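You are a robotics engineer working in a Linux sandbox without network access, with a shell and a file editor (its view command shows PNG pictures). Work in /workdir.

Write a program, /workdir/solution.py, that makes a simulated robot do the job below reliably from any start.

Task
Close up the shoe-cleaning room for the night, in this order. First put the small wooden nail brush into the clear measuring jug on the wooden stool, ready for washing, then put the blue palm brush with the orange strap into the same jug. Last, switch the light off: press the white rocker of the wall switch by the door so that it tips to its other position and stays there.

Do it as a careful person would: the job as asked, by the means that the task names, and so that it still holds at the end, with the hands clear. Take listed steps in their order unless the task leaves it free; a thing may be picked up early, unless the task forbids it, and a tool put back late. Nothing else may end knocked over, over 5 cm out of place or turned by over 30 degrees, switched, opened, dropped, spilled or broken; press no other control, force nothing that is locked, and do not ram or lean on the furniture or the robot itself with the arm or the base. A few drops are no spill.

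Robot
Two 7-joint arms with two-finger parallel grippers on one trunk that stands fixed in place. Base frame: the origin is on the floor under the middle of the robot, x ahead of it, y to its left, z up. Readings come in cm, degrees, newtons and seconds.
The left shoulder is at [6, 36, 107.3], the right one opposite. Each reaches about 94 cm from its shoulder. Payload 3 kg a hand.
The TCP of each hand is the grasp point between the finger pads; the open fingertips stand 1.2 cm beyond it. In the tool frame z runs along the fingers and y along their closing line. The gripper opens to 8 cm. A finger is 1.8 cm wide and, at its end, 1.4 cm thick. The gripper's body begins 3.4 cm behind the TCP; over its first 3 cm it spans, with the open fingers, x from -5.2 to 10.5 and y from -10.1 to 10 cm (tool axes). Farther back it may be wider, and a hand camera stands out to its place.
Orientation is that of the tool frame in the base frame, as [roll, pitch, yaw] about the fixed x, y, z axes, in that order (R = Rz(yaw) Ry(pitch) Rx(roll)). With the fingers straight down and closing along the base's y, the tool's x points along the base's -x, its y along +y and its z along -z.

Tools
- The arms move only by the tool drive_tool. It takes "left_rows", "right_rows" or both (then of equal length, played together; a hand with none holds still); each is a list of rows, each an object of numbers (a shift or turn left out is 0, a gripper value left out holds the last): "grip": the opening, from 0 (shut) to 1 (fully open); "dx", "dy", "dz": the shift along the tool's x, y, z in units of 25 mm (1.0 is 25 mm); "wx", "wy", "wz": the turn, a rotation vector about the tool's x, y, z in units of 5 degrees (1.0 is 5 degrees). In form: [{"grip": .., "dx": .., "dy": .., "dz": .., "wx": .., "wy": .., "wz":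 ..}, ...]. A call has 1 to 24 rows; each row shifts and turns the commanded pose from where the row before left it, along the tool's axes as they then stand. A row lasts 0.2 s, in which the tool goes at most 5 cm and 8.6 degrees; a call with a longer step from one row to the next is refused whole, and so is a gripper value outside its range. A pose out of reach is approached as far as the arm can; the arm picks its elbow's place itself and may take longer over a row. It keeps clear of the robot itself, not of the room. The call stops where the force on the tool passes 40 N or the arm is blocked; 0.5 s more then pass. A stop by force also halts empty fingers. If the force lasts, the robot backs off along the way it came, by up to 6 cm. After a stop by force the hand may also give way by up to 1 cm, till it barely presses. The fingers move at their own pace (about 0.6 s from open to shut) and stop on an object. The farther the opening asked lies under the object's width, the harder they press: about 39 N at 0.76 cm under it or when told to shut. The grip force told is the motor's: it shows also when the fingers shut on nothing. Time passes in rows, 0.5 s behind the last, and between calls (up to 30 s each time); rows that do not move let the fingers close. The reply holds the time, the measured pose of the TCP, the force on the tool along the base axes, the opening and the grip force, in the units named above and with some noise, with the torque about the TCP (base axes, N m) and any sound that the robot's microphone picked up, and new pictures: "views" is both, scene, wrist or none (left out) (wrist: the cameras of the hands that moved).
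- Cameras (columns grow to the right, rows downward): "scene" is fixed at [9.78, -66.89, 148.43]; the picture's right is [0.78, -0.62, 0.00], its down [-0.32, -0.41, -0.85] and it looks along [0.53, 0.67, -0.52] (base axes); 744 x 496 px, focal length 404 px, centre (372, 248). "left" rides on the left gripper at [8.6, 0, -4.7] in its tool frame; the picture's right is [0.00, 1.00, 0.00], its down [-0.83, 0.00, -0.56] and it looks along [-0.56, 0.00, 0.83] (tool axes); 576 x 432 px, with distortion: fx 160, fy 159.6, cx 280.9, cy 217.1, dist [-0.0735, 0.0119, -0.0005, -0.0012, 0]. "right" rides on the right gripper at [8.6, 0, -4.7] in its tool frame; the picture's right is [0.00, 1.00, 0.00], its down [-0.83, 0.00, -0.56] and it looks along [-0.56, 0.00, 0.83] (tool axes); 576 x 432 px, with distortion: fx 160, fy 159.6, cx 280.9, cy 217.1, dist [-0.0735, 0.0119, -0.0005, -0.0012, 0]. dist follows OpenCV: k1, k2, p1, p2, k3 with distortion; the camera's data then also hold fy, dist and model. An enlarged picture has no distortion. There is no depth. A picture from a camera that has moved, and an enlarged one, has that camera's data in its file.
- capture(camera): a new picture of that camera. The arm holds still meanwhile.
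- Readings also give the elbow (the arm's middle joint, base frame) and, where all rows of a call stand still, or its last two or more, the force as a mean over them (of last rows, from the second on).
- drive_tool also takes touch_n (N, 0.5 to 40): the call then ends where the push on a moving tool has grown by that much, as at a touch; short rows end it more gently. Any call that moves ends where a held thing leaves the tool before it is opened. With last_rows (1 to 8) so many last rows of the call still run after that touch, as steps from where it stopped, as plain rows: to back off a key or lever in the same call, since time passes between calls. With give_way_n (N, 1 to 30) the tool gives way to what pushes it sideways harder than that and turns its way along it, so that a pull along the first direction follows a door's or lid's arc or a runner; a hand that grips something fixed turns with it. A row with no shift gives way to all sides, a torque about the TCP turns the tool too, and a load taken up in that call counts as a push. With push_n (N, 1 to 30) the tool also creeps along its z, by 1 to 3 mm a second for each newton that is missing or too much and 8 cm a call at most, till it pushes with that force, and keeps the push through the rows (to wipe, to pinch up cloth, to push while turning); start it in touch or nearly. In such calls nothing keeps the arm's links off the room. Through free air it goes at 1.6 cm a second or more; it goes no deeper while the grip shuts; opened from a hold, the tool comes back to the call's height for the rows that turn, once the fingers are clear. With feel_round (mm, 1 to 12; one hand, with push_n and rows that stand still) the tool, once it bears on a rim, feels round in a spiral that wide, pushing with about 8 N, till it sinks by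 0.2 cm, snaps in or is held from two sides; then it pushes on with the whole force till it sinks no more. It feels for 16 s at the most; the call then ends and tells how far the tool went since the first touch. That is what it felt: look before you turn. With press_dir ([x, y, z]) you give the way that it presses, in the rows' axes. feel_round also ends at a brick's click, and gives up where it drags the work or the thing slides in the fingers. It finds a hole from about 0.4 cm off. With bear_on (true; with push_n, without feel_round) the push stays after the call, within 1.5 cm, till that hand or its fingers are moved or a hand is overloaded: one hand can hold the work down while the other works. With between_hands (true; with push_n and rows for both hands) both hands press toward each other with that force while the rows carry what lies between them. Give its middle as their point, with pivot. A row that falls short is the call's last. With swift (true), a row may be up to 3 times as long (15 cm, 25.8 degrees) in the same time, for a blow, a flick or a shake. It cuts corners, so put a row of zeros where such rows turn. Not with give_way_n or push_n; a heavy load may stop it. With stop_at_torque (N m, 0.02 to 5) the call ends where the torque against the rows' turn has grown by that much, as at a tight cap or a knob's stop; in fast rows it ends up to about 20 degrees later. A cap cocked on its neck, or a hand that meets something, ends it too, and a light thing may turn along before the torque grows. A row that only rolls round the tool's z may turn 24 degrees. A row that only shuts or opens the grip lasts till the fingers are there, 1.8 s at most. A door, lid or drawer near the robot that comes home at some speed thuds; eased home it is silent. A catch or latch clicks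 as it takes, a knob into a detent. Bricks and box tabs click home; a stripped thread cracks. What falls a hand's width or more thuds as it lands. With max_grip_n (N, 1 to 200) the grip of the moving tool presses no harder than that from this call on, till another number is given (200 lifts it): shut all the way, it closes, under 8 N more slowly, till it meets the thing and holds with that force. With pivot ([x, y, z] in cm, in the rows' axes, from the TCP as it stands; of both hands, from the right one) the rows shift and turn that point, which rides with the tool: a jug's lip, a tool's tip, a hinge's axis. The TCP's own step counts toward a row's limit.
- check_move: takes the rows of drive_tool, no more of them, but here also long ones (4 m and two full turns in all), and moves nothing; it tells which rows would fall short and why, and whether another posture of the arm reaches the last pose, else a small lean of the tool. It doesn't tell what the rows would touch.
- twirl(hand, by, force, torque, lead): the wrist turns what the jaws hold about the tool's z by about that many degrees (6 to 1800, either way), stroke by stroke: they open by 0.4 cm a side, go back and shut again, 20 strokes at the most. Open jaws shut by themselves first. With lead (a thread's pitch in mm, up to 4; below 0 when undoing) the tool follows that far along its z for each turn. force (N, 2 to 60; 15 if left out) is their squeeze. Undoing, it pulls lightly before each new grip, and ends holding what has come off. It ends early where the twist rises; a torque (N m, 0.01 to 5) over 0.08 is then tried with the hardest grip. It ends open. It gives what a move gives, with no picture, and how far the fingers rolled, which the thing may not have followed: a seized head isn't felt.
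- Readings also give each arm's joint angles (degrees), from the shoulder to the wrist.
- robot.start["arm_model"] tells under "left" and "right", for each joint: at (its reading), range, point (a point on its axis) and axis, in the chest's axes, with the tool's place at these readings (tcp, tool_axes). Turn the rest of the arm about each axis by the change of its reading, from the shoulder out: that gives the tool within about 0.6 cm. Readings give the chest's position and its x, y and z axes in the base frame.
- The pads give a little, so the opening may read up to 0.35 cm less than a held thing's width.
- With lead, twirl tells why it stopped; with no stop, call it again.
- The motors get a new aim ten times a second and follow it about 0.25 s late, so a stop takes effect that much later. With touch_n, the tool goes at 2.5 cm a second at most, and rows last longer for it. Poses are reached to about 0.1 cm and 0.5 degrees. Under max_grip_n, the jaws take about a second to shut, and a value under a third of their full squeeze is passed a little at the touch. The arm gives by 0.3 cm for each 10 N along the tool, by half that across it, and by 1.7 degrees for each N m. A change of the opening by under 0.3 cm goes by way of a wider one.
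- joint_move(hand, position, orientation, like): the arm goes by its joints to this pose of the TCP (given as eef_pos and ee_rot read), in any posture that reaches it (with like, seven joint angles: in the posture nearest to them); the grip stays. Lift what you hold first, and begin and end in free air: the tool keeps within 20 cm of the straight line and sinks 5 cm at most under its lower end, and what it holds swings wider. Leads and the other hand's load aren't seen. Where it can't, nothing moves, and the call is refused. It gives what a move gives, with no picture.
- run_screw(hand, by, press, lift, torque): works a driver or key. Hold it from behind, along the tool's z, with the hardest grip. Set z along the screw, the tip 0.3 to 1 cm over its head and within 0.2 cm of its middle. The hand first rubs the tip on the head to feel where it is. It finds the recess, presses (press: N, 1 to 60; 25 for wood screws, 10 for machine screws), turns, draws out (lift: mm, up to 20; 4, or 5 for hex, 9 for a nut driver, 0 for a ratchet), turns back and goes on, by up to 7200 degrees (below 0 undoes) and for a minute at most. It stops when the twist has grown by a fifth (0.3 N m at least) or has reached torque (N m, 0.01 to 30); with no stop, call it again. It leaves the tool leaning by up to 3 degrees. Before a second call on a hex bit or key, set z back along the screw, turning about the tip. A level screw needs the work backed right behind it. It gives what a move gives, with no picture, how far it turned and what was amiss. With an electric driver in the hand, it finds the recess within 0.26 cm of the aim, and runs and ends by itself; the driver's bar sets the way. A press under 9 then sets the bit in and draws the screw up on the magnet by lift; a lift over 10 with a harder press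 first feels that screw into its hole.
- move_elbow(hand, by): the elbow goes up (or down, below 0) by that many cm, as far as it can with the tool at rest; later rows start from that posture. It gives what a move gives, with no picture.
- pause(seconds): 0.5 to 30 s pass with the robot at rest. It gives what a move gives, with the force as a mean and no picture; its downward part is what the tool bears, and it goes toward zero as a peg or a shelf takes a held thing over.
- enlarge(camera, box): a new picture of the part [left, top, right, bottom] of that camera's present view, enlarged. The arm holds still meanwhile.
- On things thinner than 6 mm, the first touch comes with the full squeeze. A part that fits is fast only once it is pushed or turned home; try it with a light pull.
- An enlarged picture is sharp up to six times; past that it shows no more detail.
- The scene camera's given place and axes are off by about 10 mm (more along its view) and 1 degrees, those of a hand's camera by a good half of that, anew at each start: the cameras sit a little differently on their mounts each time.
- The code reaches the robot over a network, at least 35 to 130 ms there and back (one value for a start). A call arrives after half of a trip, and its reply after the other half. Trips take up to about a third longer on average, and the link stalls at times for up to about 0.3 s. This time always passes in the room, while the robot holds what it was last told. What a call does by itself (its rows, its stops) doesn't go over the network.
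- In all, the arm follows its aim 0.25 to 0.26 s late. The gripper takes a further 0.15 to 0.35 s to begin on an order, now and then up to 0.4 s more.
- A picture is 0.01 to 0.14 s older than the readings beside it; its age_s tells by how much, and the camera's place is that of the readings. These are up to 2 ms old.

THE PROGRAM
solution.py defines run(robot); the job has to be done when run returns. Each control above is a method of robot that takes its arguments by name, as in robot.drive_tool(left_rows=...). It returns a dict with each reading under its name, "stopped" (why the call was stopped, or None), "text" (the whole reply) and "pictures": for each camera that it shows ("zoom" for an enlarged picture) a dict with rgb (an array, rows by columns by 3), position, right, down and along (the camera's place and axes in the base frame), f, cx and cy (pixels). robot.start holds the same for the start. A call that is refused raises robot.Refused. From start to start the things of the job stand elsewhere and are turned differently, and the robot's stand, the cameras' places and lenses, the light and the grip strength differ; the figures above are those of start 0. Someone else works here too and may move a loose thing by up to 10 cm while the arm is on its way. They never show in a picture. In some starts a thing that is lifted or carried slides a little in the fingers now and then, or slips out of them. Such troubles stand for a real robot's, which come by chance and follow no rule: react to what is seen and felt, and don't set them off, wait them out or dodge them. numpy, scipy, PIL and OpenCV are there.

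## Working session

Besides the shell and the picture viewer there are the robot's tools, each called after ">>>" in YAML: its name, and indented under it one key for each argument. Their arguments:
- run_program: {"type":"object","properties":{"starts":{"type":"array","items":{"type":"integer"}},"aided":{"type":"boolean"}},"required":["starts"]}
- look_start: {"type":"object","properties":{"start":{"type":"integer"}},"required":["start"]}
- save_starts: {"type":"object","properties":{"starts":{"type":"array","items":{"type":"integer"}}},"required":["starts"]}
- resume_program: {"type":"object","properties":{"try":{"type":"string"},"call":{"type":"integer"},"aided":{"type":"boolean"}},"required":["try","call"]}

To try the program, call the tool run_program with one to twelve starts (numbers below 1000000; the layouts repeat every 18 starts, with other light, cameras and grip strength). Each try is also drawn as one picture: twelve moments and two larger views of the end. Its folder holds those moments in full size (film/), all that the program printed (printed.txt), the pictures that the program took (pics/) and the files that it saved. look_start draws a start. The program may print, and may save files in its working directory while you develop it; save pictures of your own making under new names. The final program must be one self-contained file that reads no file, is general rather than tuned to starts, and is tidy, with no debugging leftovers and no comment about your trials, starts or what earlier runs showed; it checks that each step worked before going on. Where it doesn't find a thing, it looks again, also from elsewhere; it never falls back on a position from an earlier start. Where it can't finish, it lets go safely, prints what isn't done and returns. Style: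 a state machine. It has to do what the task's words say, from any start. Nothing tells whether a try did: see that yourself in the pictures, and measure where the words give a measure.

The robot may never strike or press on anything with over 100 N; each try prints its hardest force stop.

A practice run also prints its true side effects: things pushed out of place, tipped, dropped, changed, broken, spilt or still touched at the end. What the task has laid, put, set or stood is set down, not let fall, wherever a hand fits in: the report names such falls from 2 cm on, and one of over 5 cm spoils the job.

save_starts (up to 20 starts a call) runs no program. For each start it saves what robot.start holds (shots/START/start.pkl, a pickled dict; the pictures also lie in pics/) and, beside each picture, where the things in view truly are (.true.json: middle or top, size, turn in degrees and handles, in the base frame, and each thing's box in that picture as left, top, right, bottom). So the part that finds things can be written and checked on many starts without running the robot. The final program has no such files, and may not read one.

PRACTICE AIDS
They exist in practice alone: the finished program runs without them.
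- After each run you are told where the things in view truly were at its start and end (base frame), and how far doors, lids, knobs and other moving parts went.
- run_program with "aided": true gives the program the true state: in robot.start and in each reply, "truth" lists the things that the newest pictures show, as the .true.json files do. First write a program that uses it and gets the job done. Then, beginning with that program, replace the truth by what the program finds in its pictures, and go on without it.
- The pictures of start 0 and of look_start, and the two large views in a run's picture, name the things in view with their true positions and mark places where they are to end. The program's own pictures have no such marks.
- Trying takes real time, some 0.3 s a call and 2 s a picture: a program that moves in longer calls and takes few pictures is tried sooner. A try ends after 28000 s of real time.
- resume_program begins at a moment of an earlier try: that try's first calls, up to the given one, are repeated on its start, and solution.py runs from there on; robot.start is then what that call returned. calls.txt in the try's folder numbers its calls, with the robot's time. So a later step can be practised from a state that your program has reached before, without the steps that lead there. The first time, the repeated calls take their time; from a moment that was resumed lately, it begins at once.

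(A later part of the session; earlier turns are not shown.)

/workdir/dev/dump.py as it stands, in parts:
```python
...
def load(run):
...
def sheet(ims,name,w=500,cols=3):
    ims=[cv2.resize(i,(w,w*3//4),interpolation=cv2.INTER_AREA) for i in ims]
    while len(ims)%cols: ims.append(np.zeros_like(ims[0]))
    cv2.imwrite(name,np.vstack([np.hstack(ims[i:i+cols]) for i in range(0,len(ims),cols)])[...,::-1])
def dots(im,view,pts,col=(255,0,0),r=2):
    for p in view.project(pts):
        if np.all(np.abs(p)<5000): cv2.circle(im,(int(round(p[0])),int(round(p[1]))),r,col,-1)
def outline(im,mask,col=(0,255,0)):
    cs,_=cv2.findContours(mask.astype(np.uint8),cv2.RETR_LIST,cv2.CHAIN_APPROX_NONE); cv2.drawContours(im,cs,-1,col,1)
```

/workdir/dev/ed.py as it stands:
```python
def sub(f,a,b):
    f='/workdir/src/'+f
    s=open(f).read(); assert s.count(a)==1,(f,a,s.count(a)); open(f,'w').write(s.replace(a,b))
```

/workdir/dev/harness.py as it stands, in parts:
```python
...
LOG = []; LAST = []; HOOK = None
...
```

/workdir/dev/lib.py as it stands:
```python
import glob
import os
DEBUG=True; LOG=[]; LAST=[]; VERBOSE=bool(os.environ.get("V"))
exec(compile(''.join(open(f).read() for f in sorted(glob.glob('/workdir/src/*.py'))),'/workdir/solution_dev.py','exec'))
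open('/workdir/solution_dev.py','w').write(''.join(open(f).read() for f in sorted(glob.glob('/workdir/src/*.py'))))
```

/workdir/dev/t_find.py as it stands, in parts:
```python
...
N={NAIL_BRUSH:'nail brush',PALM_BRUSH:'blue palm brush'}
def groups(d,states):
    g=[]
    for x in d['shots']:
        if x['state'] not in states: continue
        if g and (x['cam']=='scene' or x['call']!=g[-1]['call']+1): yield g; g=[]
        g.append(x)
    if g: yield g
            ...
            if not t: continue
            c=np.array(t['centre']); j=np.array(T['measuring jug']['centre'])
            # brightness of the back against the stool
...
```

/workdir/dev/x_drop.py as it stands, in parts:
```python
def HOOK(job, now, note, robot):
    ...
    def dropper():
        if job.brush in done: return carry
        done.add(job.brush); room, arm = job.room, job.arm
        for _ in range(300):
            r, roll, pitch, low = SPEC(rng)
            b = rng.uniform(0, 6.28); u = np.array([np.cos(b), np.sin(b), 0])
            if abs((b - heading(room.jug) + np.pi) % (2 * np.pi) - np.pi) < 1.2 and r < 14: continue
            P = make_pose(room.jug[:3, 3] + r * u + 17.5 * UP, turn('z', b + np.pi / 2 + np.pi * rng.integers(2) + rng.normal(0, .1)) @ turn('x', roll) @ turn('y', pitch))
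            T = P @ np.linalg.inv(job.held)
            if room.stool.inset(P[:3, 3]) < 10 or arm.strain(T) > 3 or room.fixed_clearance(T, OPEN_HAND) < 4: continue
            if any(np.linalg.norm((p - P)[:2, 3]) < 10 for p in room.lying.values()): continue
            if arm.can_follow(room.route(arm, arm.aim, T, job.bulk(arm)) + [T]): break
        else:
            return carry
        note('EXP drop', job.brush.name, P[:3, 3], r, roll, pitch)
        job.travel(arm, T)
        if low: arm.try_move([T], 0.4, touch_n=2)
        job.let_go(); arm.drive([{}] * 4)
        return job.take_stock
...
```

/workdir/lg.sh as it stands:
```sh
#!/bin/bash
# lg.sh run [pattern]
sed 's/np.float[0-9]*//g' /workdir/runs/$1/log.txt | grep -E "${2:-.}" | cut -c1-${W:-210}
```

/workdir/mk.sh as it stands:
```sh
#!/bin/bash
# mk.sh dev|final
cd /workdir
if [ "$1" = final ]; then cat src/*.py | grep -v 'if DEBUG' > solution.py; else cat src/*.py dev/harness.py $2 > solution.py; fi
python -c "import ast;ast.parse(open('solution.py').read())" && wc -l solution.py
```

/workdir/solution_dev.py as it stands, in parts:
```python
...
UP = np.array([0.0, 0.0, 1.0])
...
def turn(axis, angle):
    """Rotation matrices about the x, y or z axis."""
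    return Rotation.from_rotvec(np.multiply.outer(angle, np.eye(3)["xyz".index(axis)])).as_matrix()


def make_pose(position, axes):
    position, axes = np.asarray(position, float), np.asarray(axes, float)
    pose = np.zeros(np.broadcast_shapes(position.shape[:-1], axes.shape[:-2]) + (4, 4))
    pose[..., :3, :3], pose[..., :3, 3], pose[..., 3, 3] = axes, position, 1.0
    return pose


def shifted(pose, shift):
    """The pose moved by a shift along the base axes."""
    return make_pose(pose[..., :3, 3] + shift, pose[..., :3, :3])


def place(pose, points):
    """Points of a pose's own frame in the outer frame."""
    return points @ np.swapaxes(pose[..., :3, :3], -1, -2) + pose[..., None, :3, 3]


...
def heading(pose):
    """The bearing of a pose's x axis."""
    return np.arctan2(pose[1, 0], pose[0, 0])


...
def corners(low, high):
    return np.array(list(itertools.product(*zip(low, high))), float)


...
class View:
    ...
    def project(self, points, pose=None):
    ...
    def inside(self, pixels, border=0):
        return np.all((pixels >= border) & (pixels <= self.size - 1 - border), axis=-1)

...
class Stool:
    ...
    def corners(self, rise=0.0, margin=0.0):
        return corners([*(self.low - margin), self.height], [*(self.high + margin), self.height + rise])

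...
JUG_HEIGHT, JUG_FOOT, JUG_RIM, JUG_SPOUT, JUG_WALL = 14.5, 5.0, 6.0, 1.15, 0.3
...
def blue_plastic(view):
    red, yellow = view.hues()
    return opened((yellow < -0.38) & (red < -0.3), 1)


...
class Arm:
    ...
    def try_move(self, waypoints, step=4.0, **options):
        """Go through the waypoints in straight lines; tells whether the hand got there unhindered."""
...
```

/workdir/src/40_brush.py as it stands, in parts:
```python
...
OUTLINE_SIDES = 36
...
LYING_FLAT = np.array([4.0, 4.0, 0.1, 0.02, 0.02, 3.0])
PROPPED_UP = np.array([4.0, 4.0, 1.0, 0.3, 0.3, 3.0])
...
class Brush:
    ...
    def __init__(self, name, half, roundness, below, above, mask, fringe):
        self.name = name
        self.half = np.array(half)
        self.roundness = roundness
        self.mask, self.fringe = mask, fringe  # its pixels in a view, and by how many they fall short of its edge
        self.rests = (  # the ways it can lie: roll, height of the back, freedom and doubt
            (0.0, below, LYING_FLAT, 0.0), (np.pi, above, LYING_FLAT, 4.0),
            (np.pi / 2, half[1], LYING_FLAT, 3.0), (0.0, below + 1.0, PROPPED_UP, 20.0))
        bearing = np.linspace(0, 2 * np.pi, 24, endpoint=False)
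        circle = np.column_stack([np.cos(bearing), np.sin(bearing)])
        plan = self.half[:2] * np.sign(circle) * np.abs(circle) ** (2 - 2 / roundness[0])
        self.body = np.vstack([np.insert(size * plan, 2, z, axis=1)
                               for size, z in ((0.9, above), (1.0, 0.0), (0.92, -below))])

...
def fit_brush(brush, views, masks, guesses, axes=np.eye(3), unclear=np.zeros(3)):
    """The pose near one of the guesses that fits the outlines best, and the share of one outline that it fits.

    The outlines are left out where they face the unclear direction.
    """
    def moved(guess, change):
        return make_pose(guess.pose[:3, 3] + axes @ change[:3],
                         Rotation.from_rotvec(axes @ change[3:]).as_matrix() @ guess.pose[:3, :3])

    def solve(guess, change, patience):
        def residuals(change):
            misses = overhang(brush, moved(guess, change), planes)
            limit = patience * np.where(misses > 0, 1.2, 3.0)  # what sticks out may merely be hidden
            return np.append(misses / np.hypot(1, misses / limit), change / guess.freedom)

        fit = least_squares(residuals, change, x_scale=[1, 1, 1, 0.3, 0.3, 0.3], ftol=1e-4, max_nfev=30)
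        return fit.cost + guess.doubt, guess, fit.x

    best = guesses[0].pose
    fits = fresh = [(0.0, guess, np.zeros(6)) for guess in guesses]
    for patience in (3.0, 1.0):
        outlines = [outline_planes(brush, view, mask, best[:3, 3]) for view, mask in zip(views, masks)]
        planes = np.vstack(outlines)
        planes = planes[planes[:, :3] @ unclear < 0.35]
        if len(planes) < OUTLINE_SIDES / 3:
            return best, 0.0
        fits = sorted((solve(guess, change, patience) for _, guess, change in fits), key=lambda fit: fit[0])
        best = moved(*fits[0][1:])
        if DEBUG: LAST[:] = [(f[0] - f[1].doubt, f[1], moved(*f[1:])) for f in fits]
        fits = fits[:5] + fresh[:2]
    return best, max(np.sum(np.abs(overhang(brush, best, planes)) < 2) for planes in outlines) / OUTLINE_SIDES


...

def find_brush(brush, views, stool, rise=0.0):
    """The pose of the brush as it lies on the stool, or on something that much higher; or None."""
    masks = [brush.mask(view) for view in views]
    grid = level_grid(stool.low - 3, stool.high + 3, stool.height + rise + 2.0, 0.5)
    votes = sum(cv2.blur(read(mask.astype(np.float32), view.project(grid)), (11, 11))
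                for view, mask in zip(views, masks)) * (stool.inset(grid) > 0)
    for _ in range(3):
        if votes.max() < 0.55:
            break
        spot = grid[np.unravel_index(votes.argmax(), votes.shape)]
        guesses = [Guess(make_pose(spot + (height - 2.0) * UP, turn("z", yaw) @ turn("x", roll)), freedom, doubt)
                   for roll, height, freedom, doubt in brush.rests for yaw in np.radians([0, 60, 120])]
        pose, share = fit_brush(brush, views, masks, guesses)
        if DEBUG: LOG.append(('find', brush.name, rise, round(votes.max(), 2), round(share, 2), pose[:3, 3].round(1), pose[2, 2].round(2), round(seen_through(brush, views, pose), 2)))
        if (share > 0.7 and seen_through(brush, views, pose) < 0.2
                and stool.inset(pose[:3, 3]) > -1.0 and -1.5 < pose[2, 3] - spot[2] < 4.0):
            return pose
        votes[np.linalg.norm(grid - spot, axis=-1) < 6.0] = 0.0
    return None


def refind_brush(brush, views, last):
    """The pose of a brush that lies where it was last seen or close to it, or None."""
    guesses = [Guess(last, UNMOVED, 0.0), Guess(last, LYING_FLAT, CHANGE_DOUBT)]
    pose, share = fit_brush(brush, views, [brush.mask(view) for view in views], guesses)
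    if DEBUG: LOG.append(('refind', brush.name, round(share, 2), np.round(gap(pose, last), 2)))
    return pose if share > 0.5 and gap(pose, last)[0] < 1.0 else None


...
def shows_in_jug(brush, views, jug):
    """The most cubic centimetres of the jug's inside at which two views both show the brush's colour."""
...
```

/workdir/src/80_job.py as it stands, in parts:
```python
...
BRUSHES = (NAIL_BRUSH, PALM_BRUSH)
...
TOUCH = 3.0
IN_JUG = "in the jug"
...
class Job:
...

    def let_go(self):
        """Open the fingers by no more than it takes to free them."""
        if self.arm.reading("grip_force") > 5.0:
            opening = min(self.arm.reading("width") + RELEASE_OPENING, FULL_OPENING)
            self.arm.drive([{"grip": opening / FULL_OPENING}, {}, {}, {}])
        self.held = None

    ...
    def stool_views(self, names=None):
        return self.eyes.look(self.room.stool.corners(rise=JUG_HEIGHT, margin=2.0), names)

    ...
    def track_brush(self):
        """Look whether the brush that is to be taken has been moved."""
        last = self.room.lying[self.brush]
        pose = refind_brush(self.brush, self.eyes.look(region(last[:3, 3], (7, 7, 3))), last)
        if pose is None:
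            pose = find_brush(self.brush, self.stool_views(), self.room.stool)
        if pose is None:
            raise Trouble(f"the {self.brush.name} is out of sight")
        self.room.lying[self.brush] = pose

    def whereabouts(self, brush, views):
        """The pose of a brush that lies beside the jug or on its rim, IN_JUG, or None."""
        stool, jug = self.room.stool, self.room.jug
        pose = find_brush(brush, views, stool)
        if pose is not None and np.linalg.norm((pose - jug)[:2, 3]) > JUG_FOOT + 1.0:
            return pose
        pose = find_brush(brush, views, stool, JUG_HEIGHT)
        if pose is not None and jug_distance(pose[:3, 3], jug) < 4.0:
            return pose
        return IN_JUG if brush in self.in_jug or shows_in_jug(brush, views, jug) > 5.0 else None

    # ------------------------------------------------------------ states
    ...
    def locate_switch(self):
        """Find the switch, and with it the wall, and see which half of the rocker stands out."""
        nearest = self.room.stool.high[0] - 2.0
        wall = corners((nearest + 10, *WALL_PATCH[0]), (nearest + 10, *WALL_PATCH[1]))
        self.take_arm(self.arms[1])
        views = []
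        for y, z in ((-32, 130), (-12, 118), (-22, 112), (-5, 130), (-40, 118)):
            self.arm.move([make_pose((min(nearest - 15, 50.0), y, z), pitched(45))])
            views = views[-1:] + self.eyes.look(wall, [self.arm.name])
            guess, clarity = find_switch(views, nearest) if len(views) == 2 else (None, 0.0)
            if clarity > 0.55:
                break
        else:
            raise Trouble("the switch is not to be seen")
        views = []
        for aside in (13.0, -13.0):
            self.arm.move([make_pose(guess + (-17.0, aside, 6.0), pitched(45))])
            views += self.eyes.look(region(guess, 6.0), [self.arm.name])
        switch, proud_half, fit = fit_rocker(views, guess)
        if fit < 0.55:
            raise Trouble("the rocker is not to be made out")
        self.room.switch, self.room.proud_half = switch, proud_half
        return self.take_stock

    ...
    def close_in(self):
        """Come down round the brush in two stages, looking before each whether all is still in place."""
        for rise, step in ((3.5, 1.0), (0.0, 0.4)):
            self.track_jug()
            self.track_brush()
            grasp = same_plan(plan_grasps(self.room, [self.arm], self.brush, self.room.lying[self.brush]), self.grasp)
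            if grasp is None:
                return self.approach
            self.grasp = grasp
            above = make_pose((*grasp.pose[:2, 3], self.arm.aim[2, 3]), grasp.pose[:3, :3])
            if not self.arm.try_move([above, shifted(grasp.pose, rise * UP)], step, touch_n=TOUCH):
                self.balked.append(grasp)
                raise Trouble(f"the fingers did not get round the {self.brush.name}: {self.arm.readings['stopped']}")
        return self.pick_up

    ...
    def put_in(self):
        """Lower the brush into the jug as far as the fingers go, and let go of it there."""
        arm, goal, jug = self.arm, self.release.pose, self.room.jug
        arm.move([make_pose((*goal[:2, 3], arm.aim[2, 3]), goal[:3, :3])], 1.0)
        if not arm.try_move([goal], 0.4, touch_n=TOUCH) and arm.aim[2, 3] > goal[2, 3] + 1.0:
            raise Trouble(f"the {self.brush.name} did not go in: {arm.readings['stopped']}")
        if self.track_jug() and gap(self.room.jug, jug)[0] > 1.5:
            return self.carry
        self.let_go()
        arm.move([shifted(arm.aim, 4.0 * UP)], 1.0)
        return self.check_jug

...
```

```bash
cd /workdir; for r in 019_start45 019_start48 019_start50; do echo == $r; W=200 ./lg.sh $r '!|inhand|  (nail|palm) brush \[|pick_up cpu|close_in cpu|grasp cost|  jug \[[0-9]' | sed 's/stopped in row \([0-9]*\) ([a-z ]*): \(.\{28\}\).*None/row \1 \2/' | awk '{k=$3 $4 $5 $6; if (k!=last) print; last=k}' | grep -A5 -B4 -E "left the tool|force on the tool|w 0.0 g 2" | cut -c1-170 | head -50; done; grep -H -E "joint_move|REFUSED" runs/019*/log.txt | cut -c6-150
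```

```text
== 019_start45
[78s c73]        inhand [-0.6   0.01  0.81] tilt 0 yaw -28.0 rot [-179.9, -0.1, 152.4] w 3.56 g 44.0
[78s c73] pick_up cpu 0.1 right [47.17, -25.63, 55.61] [-179.9, -0.1, 152.4] w 3.56 q [ 14  61  -4 127 -22  -9  62] aimerr [-0.07 -0.    0.17]
[78s c73]      jug [49.05 14.99] err [0.1  0.19] -0.7 tilt 0
[78s c73]      palm brush [34.38 14.89 51.71] up 1.0 err [0.08 0.29] 0.0 true z 51.4 0
[82s c75]    ! drive_tool stopped in row 18 (right hand): the held thing left the tool; the commanded pose is now the measured one thud {'right': ([48.56, 5.36, 70.12], 0
[82s c75]        inhand [ -0.47 -11.06  18.47] tilt 0 yaw -14.0 rot [-179.7, -0.5, 177.6] w 0.0 g 33.6
[82s c75]      jug [49.05 14.99] err [0.1  0.19] -0.7 tilt 0
[82s c75]      palm brush [34.38 14.89 51.71] up 1.0 err [0.08 0.29] 0.0 true z 51.4 0
[83s c76]        inhand [ -0.34 -10.85  18.46] tilt 0 yaw -14.0 rot [-179.6, -0.4, 177.5] w 0.0 g 34.1
[85s c77]        inhand [ -0.35 -10.85  18.46] tilt 0 yaw -14.0 rot [-179.6, -0.4, 177.4] w 0.61 g 0.1
== 019_start48
[79s c75] close_in cpu 5.9 left [34.3, -15.92, 52.14] [-179.8, 0.2, 82.8] w 6.69 q [ 51  75   8  90 -26  17 -19] aimerr [-0.1   0.04 -0.1 ]
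[79s c75]      jug [43.86  9.31] err [0.16 0.08] 1.7 tilt 0
[79s c75]      nail brush [ 34.4  -15.96  52.34] up 1.0 err [ 0.1  -0.06] 0.0 true z 51.7 0
[79s c75]      palm brush [26.96 19.56 51.62] up 1.0 err [0.06 0.06] 0.2 true z 51.4 0
[83s c77]    ! drive_tool row 3 the held thing left the tool {'left': ([34.34, -15.8, 55.23], 0.0)}
[83s c77]        inhand [-0.13 -1.12  3.53] tilt 0 yaw -88.0 rot [-179.8, 0.2, 82.8] w 0.0 g 20.5
[83s c77] pick_up cpu 0.2 left [34.34, -15.8, 55.23] [-179.8, 0.2, 82.8] w 0.0 q [ 51  70   8  95 -26  17 -18] aimerr [0. 0. 0.]
[83s c77]      jug [43.86  9.31] err [0.16 0.08] 1.7 tilt 0
[83s c77]      palm brush [26.96 19.56 51.62] up 1.0 err [0.06 0.06] 0.2 true z 51.4 0
[84s c78]    ! drive_tool row 1 the held thing left the tool {'left': ([34.34, -15.79, 55.23], 0.0)}
[84s c78]        inhand [-0.14 -1.12  3.53] tilt 0 yaw -88.0 rot [-179.8, 0.2, 82.8] w 0.0 g 20.6
[86s c79]        inhand [-0.13 -1.12  3.53] tilt 0 yaw -88.0 rot [-179.8, 0.2, 82.8] w 0.61 g 0.1
[86s c79]      jug [43.86  9.31] err [0.16 0.08] 1.7 tilt 0
[86s c79]      palm brush [26.96 19.56 51.62] up 1.0 err [0.06 0.06] 0.2 true z 51.4 0
[92s c89]      jug [43.76  9.21] err [ 0.06 -0.02] 1.0 tilt 0
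[92s c89]      nail brush [ 33.27 -15.69  52.26] up 1.0 err [0.07 0.11] 0.6 true z 51.7 0
--
[120s c111]        inhand [-0.06  0.04  0.45] tilt 0 yaw -88.0 rot [180.0, -0.1, 92.4] w 3.59 g 28.8
[120s c111] pick_up cpu 0.2 left [33.16, -15.64, 55.15] [180.0, -0.1, 92.4] w 3.59 q [ 52  69   7  96 -26  16  -8] aimerr [-0.1   0.14 -0.09]
[120s c111]      jug [43.81  9.26] err [0.11 0.03] 1.0 tilt 0
[120s c111]      palm brush [26.94 19.6  51.58] up 1.0 err [0.04 0.1 ] 0.3 true z 51.4 0
[122s c113]    ! drive_tool row 9 the held thing left the tool {'left': ([35.2, -10.99, 69.79], 0.0)}
[122s c113]        inhand [-4.19 -2.52 18.09] tilt 0 yaw -89.0 rot [179.7, 0.2, 96.9] w 0.0 g 22.5
[122s c113]      jug [43.81  9.26] err [0.11 0.03] 1.0 tilt 0
[122s c113]      palm brush [26.94 19.6  51.58] up 1.0 err [0.04 0.1 ] 0.3 true z 51.4 0
[123s c114]        inhand [-4.01 -2.32 18.11] tilt 0 yaw -89.0 rot [179.7, 0.2, 96.8] w 0.0 g 23.4
[125s c115]        inhand [-4.   -2.32 18.11] tilt 0 yaw -89.0 rot [179.7, 0.2, 96.8] w 0.58 g 0.0
[125s c115]      jug [43.81  9.26] err [0.11 0.03] 1.0 tilt 0
[125s c115]      palm brush [26.94 19.6  51.58] up 1.0 err [0.04 0.1 ] 0.3 true z 51.4 0
[130s c125]      jug [43.81  9.21] err [ 0.11 -0.02] 1.0 tilt 0
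[130s c125]      nail brush [ 33.37 -15.48  52.27] up 1.0 err [0.07 0.02] 0.0 true z 51.7 0
--
[180s c177]      palm brush [26.94 19.58 51.59] up 1.0 err [0.04 0.08] 0.4 true z 51.4 0
[191s c182]      grasp cost 7.3 [26.94 19.58 52.2 ] tilt 8
[191s c182]      jug [43.81  9.31] err [0.11 0.06] 0.6 tilt 0
[191s c182]      palm brush [26.94 19.58 51.59] up 1.0 err [0.04 0.08] 0.4 true z 51.4 0
[205s c196]    ! drive_tool row 10 the force on the tool change {'ri
[205s c196] close_in cpu 3.0 right [26.67, 18.88, 51.96] [172.1, 0.0, -30.6] w 7.99 q [ 41  83  29  82 -54  38 -53] aimerr [0. 0. 0.]
[205s c196]      jug [43.76  9.26] err [0.06 0.01] 0.6 tilt 0
[205s c196]      palm brush [26.92 19.48 51.63] up 1.0 err [ 0.02 -0.02] 0.1 true z 51.4 0
[206s c197]      jug [43.76  9.26] err [0.06 0.01] 0.6 tilt 0
[206s c197]      palm brush [26.92 19.48 51.63] up 1.0 err [ 0.02 -0.02] 0.1 true z 51.4 0
== 019_start50
019_start46/log.txt:[171s c157]    ! joint_move right [  3. -35.   5. 145.   3.  70.   6.] 5.0
```

```bash
cd /workdir/dev; python - <<'E'
import dump,lib,numpy as np,cv2
from lib import *
d=dump.load('013_start6'); ims=[]
for x in d['shots']:
    if x['state']=='push_clear' and x['call']>300:
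        t=x['T'].get('blue palm brush')
        if not t: continue
        v=x['view']; c=np.array(t['centre']); p=v.project(c); s=v.focal[0]/np.linalg.norm(v.told[:3,3]-c)
        if not v.inside(p,40) or s<15: continue
        print(x['call'],x['cam'],t,round(s))
        im=(255*(v.rgb/255.)**0.65).astype(np.uint8); dump.outline(im,blue_plastic(v))
        P=make_pose(c,turn('z',np.radians(t['yaw'])))
        dump.dots(im,v,place(P,corners((-3.4,-2.1,1.45),(3.4,2.1,1.45))),(255,0,0),3)
        ims.append(im)
dump.sheet(ims,'/tmp/a.png',600,3)
E
```

```text
366 right {'name': 'blue palm brush', 'centre': [23.9, -23.0, 51.4], 'size': [8.2, 5.0, 2.9], 'yaw': -66.0, 'tilt': 180, 'foot_top_z': [50.0, 52.9]} 21
```

View /tmp/a.png

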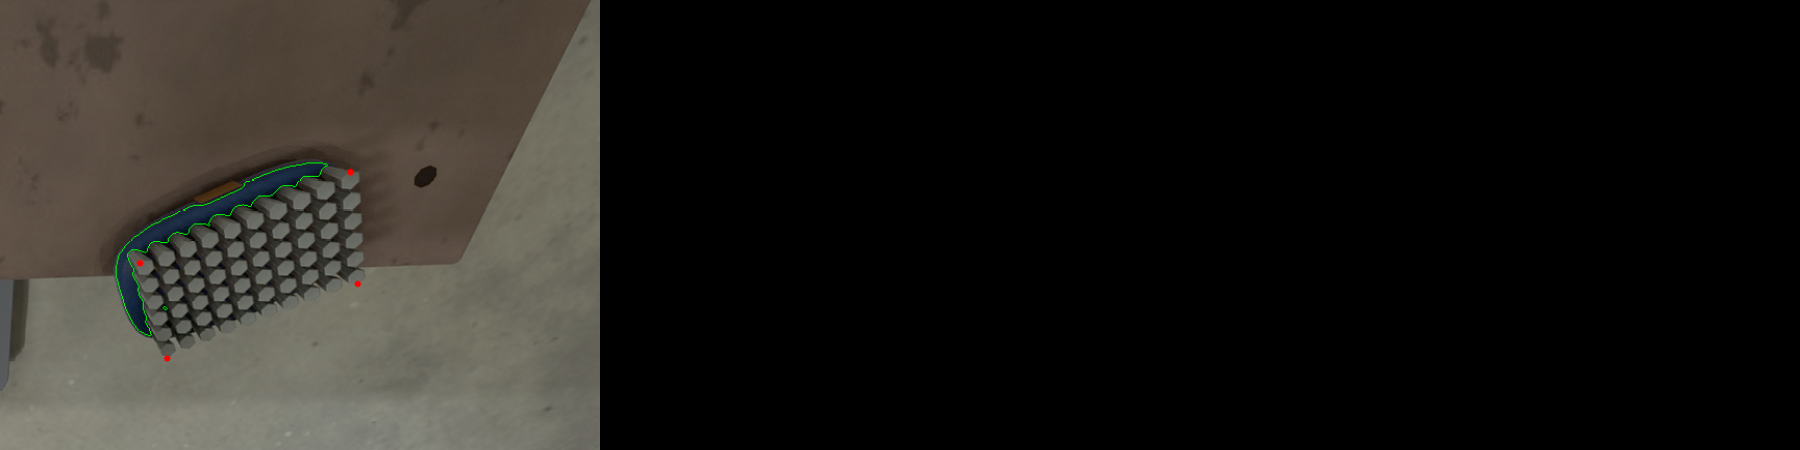

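```bash
cd /workdir/dev; python - <<'E'
from ed import sub
sub('40_brush.py','''        self.rests = (  # the ways it can lie: roll, height of the back, freedom and doubt
            (0.0, below, LYING_FLAT, 0.0), (np.pi, above, LYING_FLAT, 4.0),
            (np.pi / 2, half[1], LYING_FLAT, 3.0), (0.0, below + 1.0, PROPPED_UP, 20.0))
''','''        # The ways it can lie: roll, height of the back, freedom and doubt.
        self.upturned = (np.pi, above, LYING_FLAT, 4.0)
        self.rests = ((0.0, below, LYING_FLAT, 0.0), self.upturned,
                      (np.pi / 2, half[1], LYING_FLAT, 3.0), (0.0, below + 1.0, PROPPED_UP, 20.0))
''')
sub('40_brush.py','''    The outlines are left out where they face the unclear direction.
    """''','''    The outlines are left out where they face the unclear direction, and where upturned bristles hide them.
    """''')
sub('40_brush.py','''    best = guesses[0].pose
    fits = fresh''','''    best = guesses[0].pose
    bristles, sides = (-best[:3, 2], 0.6 * OUTLINE_SIDES) if best[2, 2] < -0.5 else (np.zeros(3), OUTLINE_SIDES)
    fits = fresh''')
sub('40_brush.py','''        planes = np.vstack(outlines)
        planes = planes[planes[:, :3] @ unclear < 0.35]''','''        outlines = [planes[planes[:, :3] @ bristles < 0.1] for planes in outlines]
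        planes = np.vstack(outlines)
        planes = planes[planes[:, :3] @ unclear < 0.35]''')
sub('40_brush.py','''for planes in outlines) / OUTLINE_SIDES''','''for planes in outlines) / sides''')
sub('40_brush.py','''def find_brush(brush, views, stool, rise=0.0):''','''def find_brush(brush, views, stool, rise=0.0, upturned=False):''')
sub('40_brush.py','''        if votes.max() < 0.55:''','''        if votes.max() < (0.15 if upturned else 0.55):''')
sub('40_brush.py','''                   for roll, height, freedom, doubt in brush.rests for yaw in np.radians([0, 60, 120])]''','''                   for roll, height, freedom, doubt in ([brush.upturned] if upturned else brush.rests)
                   for yaw in np.radians([0, 60, 120])]''')
sub('80_job.py','''        return IN_JUG if brush in self.in_jug or shows_in_jug(brush, views, jug) > 5.0 else None
''','''        if brush in self.in_jug or shows_in_jug(brush, views, jug) > 5.0:
            return IN_JUG
        pose = find_brush(brush, views, stool, upturned=True)
        return pose if beside_jug(pose) else None
''')
sub('80_job.py','''        stool, jug = self.room.stool, self.room.jug
        pose = find_brush(brush, views, stool)
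        if pose is not None and np.linalg.norm((pose - jug)[:2, 3]) > JUG_FOOT + 1.0:
            return pose
''','''        def beside_jug(pose):
            return pose is not None and np.linalg.norm((pose - jug)[:2, 3]) > JUG_FOOT + 1.0

        stool, jug = self.room.stool, self.room.jug
        pose = find_brush(brush, views, stool)
        if beside_jug(pose):
            return pose
''')
sub('80_job.py','''            pose = find_brush(self.brush, self.stool_views(), self.room.stool)
        if pose is None:
''','''            pose = self.whereabouts(self.brush, self.stool_views())
        if pose is None or pose is IN_JUG:
''')
E
cat > t_up.py <<'E'
import lib,glob,sys,numpy as np,dump
from lib import *
from t_find import groups,N
np.set_printoptions(precision=2,suppress=True)
for r in sys.argv[1:]:
    d=dump.load(r); seen=set()
    for g in groups(d,('take_stock','push_clear','close_in')):
        T={}
        for x in g: T.update(x['T'])
        key=str([(T.get(n) or {}).get('centre') for n in N.values()])+str([x['view'].told[:3,3].round(-1) for x in g])+str([round(x['view'].focal[0],-2) for x in g])
        if key in seen: continue
        seen.add(key); vs=[x['view'] for x in g]
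        for b in BRUSHES:
            t=T.get(N[b])
            if not t or t['tilt']<120 or np.linalg.norm(np.subtract(t['centre'],T.get('measuring jug',{'centre':[0,0,0]})['centre'])[:2])<5: continue
            LOG.clear(); p=find_brush(b,vs,d['S'],upturned=True)
            e=lambda p: None if p is None else (p[:2,3]-t['centre'][:2],round((np.degrees(heading(p))-t['yaw']+90)%180-90),round(p[2,3],1))
            L=[[float(v) for v in l[3:5]+l[7:]] for l in LOG]
            q=find_brush(b,vs,d['S'])
            P=make_pose([*t['centre'][:2],50+b.upturned[1]],turn('z',np.radians(t['yaw']))@turn('x',np.pi)); LOG.clear(); f=refind_brush(b,vs,P)
            print(r,g[0]['call'],g[0]['state'],b.name[:4],e(p),L,'plain',e(q),'refind',e(f),float(LOG[-1][2]))
E
python t_up.py 013_start6 | cut -c1-220
```

```text
013_start6 174 take_stock palm (array([-0.1 , -0.02]), -1, np.float64(51.1)) [[0.23999999463558197, 0.88, 0.0]] plain None refind (array([-0.09, -0.01]), 0, np.float64(51.1)) 0.88
013_start6 184 take_stock palm None [[0.20000000298023224, 0.51, 0.0]] plain None refind (array([-0.12, -0.03]), 0, np.float64(51.1)) 0.74
013_start6 188 take_stock palm None [[0.17000000178813934, 0.65, 0.0]] plain None refind (array([-0.04, -0.  ]), 0, np.float64(51.1)) 0.6
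013_start6 193 take_stock palm (array([-0.09,  0.02]), -1, np.float64(51.1)) [[0.3100000023841858, 0.88, 0.0]] plain None refind (array([-0.08,  0.01]), 0, np.float64(51.1)) 0.88
013_start6 197 take_stock palm (array([-0.11,  0.  ]), -2, np.float64(51.1)) [[0.25999999046325684, 0.88, 0.0]] plain None refind (array([-0.09, -0.  ]), 0, np.float64(51.1)) 0.88
013_start6 361 push_clear palm (array([-0.1 ,  0.01]), -1, np.float64(51.1)) [[0.9700000286102295, 0.46, 0.14], [0.23000000417232513, 0.79, 0.0]] plain None refind (array([-0.08,  0.  ]), 0, np.float64(51.1)) 0.79
013_start6 364 push_clear palm (array([ 0.01, -0.04]), -1, np.float64(51.1)) [[0.4300000071525574, 0.83, 0.01]] plain None refind (array([ 0.  , -0.04]), 0, np.float64(51.1)) 0.83
013_start6 381 take_stock palm None [[0.2199999988079071, 0.69, 0.0]] plain None refind (array([-0.1 ,  0.03]), 0, np.float64(51.1)) 0.74
013_start6 445 push_clear palm None [[0.5099999904632568, 0.32, 0.6], [0.46000000834465027, 0.32, 0.6], [0.3499999940395355, 0.69, 0.02]] plain None refind (array([-0.04,  0.07]), -1, np.float64(51.1)) 0.69
013_start6 448 push_clear palm (array([-0.06,  0.06]), -2, np.float64(51.2)) [[0.3499999940395355, 0.88, 0.0]] plain None refind (array([-0.04,  0.06]), -1, np.float64(51.1)) 0.88
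013_start6 455 take_stock palm (array([-0.13,  0.06]), -1, np.float64(51.1)) [[0.23999999463558197, 0.88, 0.0]] plain None refind (array([-0.12,  0.02]), 0, np.float64(51.1)) 0.88
013_start6 465 take_stock palm None [[0.2199999988079071, 0.56, 0.0]] plain None refind (array([-0.09,  0.04]), 0, np.float64(51.1)) 0.51
013_start6 469 take_stock palm None [[0.17000000178813934, 0.56, 0.0]] plain None refind (array([-0.13,  0.04]), 0, np.float64(51.2)) 0.56
013_start6 474 take_stock palm (array([-0.12, -0.04]), -1, np.float64(51.1)) [[0.28999999165534973, 0.88, 0.0]] plain None refind (array([-0.11, -0.02]), 0, np.float64(51.1)) 0.88
013_start6 478 take_stock palm (array([-0.16, -0.01]), -1, np.float64(51.1)) [[0.23999999463558197, 0.88, 0.0]] plain None refind (array([-0.13, -0.01]), 0, np.float64(51.1)) 0.88
```

```bash
cd /workdir/dev; python - <<'E'
from ed import sub
sub('80_job.py','''            if not self.arm.try_move([above, shifted(grasp.pose, rise * UP)], step, touch_n=TOUCH):
''','''            if not self.lower([above, shifted(grasp.pose, rise * UP)], step, 0.4):
''')
sub('80_job.py','''        if not arm.try_move([goal], 0.4, touch_n=TOUCH) and arm.aim[2, 3] > goal[2, 3] + 1.0:
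''','''        if not self.lower([goal], 0.4, 1.0):
''')
sub('80_job.py','''    def let_go(self):''','''    def lower(self, waypoints, step, slack):
        """Come down gently; tells whether the hand got to the end, or within the slack of its height."""
        return (self.arm.try_move(waypoints, step, touch_n=TOUCH)
                or abs(self.arm.aim[2, 3] - waypoints[-1][2, 3]) < slack)

    def let_go(self):''')
E
cd ..; (cat dev/x_drop.py; echo "SEED = 1; SPEC = lambda rng: (rng.uniform(10, 20), rng.choice([-1, 1]) * rng.uniform(0.3, 0.8), rng.uniform(-.5, .5), False)") > /tmp/x.py; sed -i 's/room.stool.inset(P\[:3, 3\]) < 10 or/room.stool.inset(P[:3, 3]) < 14 or/' /tmp/x.py; ./mk.sh dev /tmp/x.py
```

```text
1585 solution.py
```

>>> run_program:
  starts: [55,57,62,64,70,71]
  aided: true

```text
start 55: the program ran to its end; ended at 250 s after 223 calls; force stops 0; side effects: none; picture: runs/020_start55/film.png
truly, at the start (base frame, cm): nail brush middle [48.0, -13.4, 51.7], turned 143.0 degrees; measuring jug middle [68.9, -15.1, 57.2], turned -5.0 degrees; blue palm brush middle [38.3, 20.3, 51.4], turned 110.0 degrees; light switch rocker middle [78.6, -20.0, 119.3], turned to 7.0 degrees (shut -7.0, open 7.0)
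truly, at the end (base frame, cm): nail brush middle [67.4, -15.5, 52.8], turned 125.0 degrees; measuring jug middle [69.1, -15.4, 57.2], turned -5.0 degrees; blue palm brush middle [66.4, -15.8, 55.9], turned 141.0 degrees; light switch rocker middle [78.6, -20.0, 119.3], turned to -6.9 degrees (shut -7.0, open 7.0)
truly, parts that move: light switch rocker turns from -7 (shut) to 7 (open) degrees: 7 at the start, -6.9 to 7 on the way, -6.9 at the end
carry2: the right hand did not get there: stopped in row 18 (right hand): the held thing left the tool; the commanded pose is now the measured one
Done: both brushes are in the jug and the light is off.

start 57: the program ran to its end; ended at 517 s after 410 calls; force stops 0; side effects: none; picture: runs/020_start57/film.png
truly, at the start (base frame, cm): nail brush middle [46.6, -29.2, 51.7], turned -98.0 degrees; measuring jug middle [74.3, -0.9, 57.2], turned 20.0 degrees; blue palm brush middle [53.2, -2.1, 51.4], turned 113.0 degrees; light switch rocker middle [83.6, -20.0, 119.3], turned to 7.0 degrees (shut -7.0, open 7.0)
truly, at the end (base frame, cm): nail brush middle [46.6, -29.2, 51.7], turned -98.0 degrees; measuring jug middle [74.3, -0.9, 57.2], turned 20.0 degrees; blue palm brush middle [53.2, -2.1, 51.4], turned 113.0 degrees; light switch rocker middle [83.6, -20.0, 119.3], turned to 7.0 degrees (shut -7.0, open 7.0)
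truly, parts that move: light switch rocker turns from -7 (shut) to 7 (open) degrees: 7 at the start, 7 to 7 on the way, 7 at the end
take_stock: the nail brush is not to be seen
take_stock: the nail brush is not to be seen
take_stock: the nail brush is not to be seen
take_stock: the nail brush is not to be seen
take_stock: the nail brush is not to be seen
take_stock: the nail brush is not to be seen
take_stock: the nail brush is not to be seen
take_stock: the nail brush is not to be seen
take_stock: the nail brush is not to be seen
take_stock: the nail brush is not to be seen
take_stock: the nail brush is not to be seen
take_stock: the nail brush is not to be seen
take_stock: the nail brush is not to be seen
take_stock: the nail brush is not to be seen
take_stock: the nail brush is not to be seen
Not done: the nail brush is not in the jug.
Not done: the palm brush is not in the jug.
Not done: the light is still on.

start 62: the program ran to its end; ended at 232 s after 222 calls; force stops 0; side effects: none; picture: runs/020_start62/film.png
truly, at the start (base frame, cm): nail brush middle [53.1, -23.9, 51.7], turned -50.0 degrees; measuring jug middle [63.5, 2.3, 57.2], turned 89.0 degrees; blue palm brush middle [62.2, 24.1, 51.4], turned 115.0 degrees; light switch rocker middle [83.6, -15.0, 119.3], turned to 7.0 degrees (shut -7.0, open 7.0)
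truly, at the end (base frame, cm): nail brush middle [63.5, 0.3, 52.2], turned 168.0 degrees; measuring jug middle [63.6, 2.2, 57.2], turned 89.0 degrees; blue palm brush middle [63.4, -0.2, 55.4], turned 108.0 degrees; light switch rocker middle [83.6, -15.0, 119.3], turned to -6.9 degrees (shut -7.0, open 7.0)
truly, parts that move: light switch rocker turns from -7 (shut) to 7 (open) degrees: 7 at the start, -6.9 to 7 on the way, -6.9 at the end
Done: both brushes are in the jug and the light is off.

start 64: the program ran to its end; ended at 295 s after 255 calls; force stops 0; side effects: none; picture: runs/020_start64/film.png
truly, at the start (base frame, cm): nail brush middle [61.0, -10.2, 51.7], turned -92.0 degrees; measuring jug middle [49.0, 21.3, 57.2], turned 163.0 degrees; blue palm brush middle [44.3, 6.4, 51.4], turned 25.0 degrees; light switch rocker middle [83.6, -15.0, 119.3], turned to 7.0 degrees (shut -7.0, open 7.0)
truly, at the end (base frame, cm): nail brush middle [49.9, 21.1, 52.4], turned 58.0 degrees; measuring jug middle [49.0, 21.3, 57.2], turned 163.0 degrees; blue palm brush middle [49.9, 20.3, 55.7], turned -133.0 degrees; light switch rocker middle [83.6, -15.0, 119.3], turned to -6.9 degrees (shut -7.0, open 7.0)
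truly, parts that move: light switch rocker turns from -7 (shut) to 7 (open) degrees: 7 at the start, -6.9 to 7 on the way, -6.9 at the end
Done: both brushes are in the jug and the light is off.

start 70: the program ran to its end; ended at 465 s after 497 calls; force stops 0; side effects: none; picture: runs/020_start70/film.png
truly, at the start (base frame, cm): nail brush middle [53.0, -17.5, 51.7], turned -89.0 degrees; measuring jug middle [69.7, 3.7, 57.2], turned -96.0 degrees; blue palm brush middle [43.1, 10.1, 51.4], turned 129.0 degrees; light switch rocker middle [83.6, -15.0, 119.3], turned to 7.0 degrees (shut -7.0, open 7.0)
truly, at the end (base frame, cm): nail brush middle [47.6, 2.6, 51.7], turned -90.0 degrees; measuring jug middle [69.7, 3.7, 57.2], turned -96.0 degrees; blue palm brush middle [43.0, 10.2, 51.5], turned 128.0 degrees; light switch rocker middle [83.6, -15.0, 119.3], turned to 7.0 degrees (shut -7.0, open 7.0)
truly, parts that move: light switch rocker turns from -7 (shut) to 7 (open) degrees: 7 at the start, 7 to 7 on the way, 7 at the end
fingers did not get round the nail brush: stopped in row 6 (left hand): the force on the tool changed by as much as was asked; the commanded pose now lies on the row's line, as far along as the tool got
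close_in: the fingers did not get round the nail brush: stopped in row 6 (left hand): the force on the tool changed by as much as was asked; the commanded pose now lies on the row's line, as far along as the tool got
close_in: the fingers did not get round the nail brush: stopped in row 5 (left hand): the force on the tool changed by as much as was asked; the commanded pose now lies on the row's line, as far along as the tool got
close_in: the fingers did not get round the nail brush: stopped in row 6 (right hand): the force on the tool changed by as much as was asked; the commanded pose now lies on the row's line, as far along as the tool got
close_in: the fingers did not get round the nail brush: stopped in row 6 (right hand): the force on the tool changed by as much as was asked; the commanded pose now lies on the row's line, as far along as the tool got
close_in: the fingers did not get round the nail brush: stopped in row 6 (right hand): the force on the tool changed by as much as was asked; the commanded pose now lies on the row's line, as far along as the tool got
close_in: the fingers did not get round the nail brush: stopped in row 6 (right hand): the force on the tool changed by as much as was asked; the commanded pose now lies on the row's line, as far along as the tool got
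close_in: the fingers did not get round the nail brush: stopped in row 6 (right hand): the force on the tool changed by as much as was asked; the commanded pose now lies on the row's line, as far along as the tool got
close_in: the fingers did not get round the nail brush: stopped in row 9 (left hand): the force on the tool changed by as much as was asked; the commanded pose now lies on the row's line, as far along as the tool got
close_in: the fingers did not get round the nail brush: stopped in row 5 (right hand): the force on the tool changed by as much as was asked; the commanded pose now lies on the row's line, as far along as the tool got
close_in: the fingers did not get round the nail brush: stopped in row 6 (left hand): the force on the tool changed by as much as was asked; the commanded pose now lies on the row's line, as far along as the tool got
Not done: the nail brush is not in the jug.
Not done: the palm brush is not in the jug.
Not done: the light is still on.

start 71: the program ran to its end; ended at 291 s after 286 calls; force stops 0; side effects: none; picture: runs/020_start71/film.png
truly, at the start (base frame, cm): nail brush middle [39.4, -22.3, 51.7], turned 86.0 degrees; measuring jug middle [52.1, -0.2, 57.2], turned 8.0 degrees; blue palm brush middle [44.2, 11.1, 51.4], turned -13.0 degrees; light switch rocker middle [78.6, -20.0, 119.3], turned to 7.0 degrees (shut -7.0, open 7.0)
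truly, at the end (base frame, cm): nail brush middle [50.7, -0.4, 52.1], turned 111.0 degrees; measuring jug middle [52.2, -0.2, 57.2], turned 8.0 degrees; blue palm brush middle [51.3, -1.1, 56.2], turned 53.0 degrees; light switch rocker middle [78.6, -20.0, 119.3], turned to -6.9 degrees (shut -7.0, open 7.0)
truly, parts that move: light switch rocker turns from -7 (shut) to 7 (open) degrees: 7 at the start, -6.9 to 7 on the way, -6.9 at the end
carry2: the right hand did not get there: stopped in row 7 (right hand): the held thing left the tool; the commanded pose is now the measured one
pick_up: the right hand did not get there: stopped in row 3 (right hand): the held thing left the tool; the commanded pose is now the measured one
carry2: the right hand did not get there: stopped in row 13 (right hand): the held thing left the tool; the commanded pose is now the measured one
Done: both brushes are in the jug and the light is off.
```

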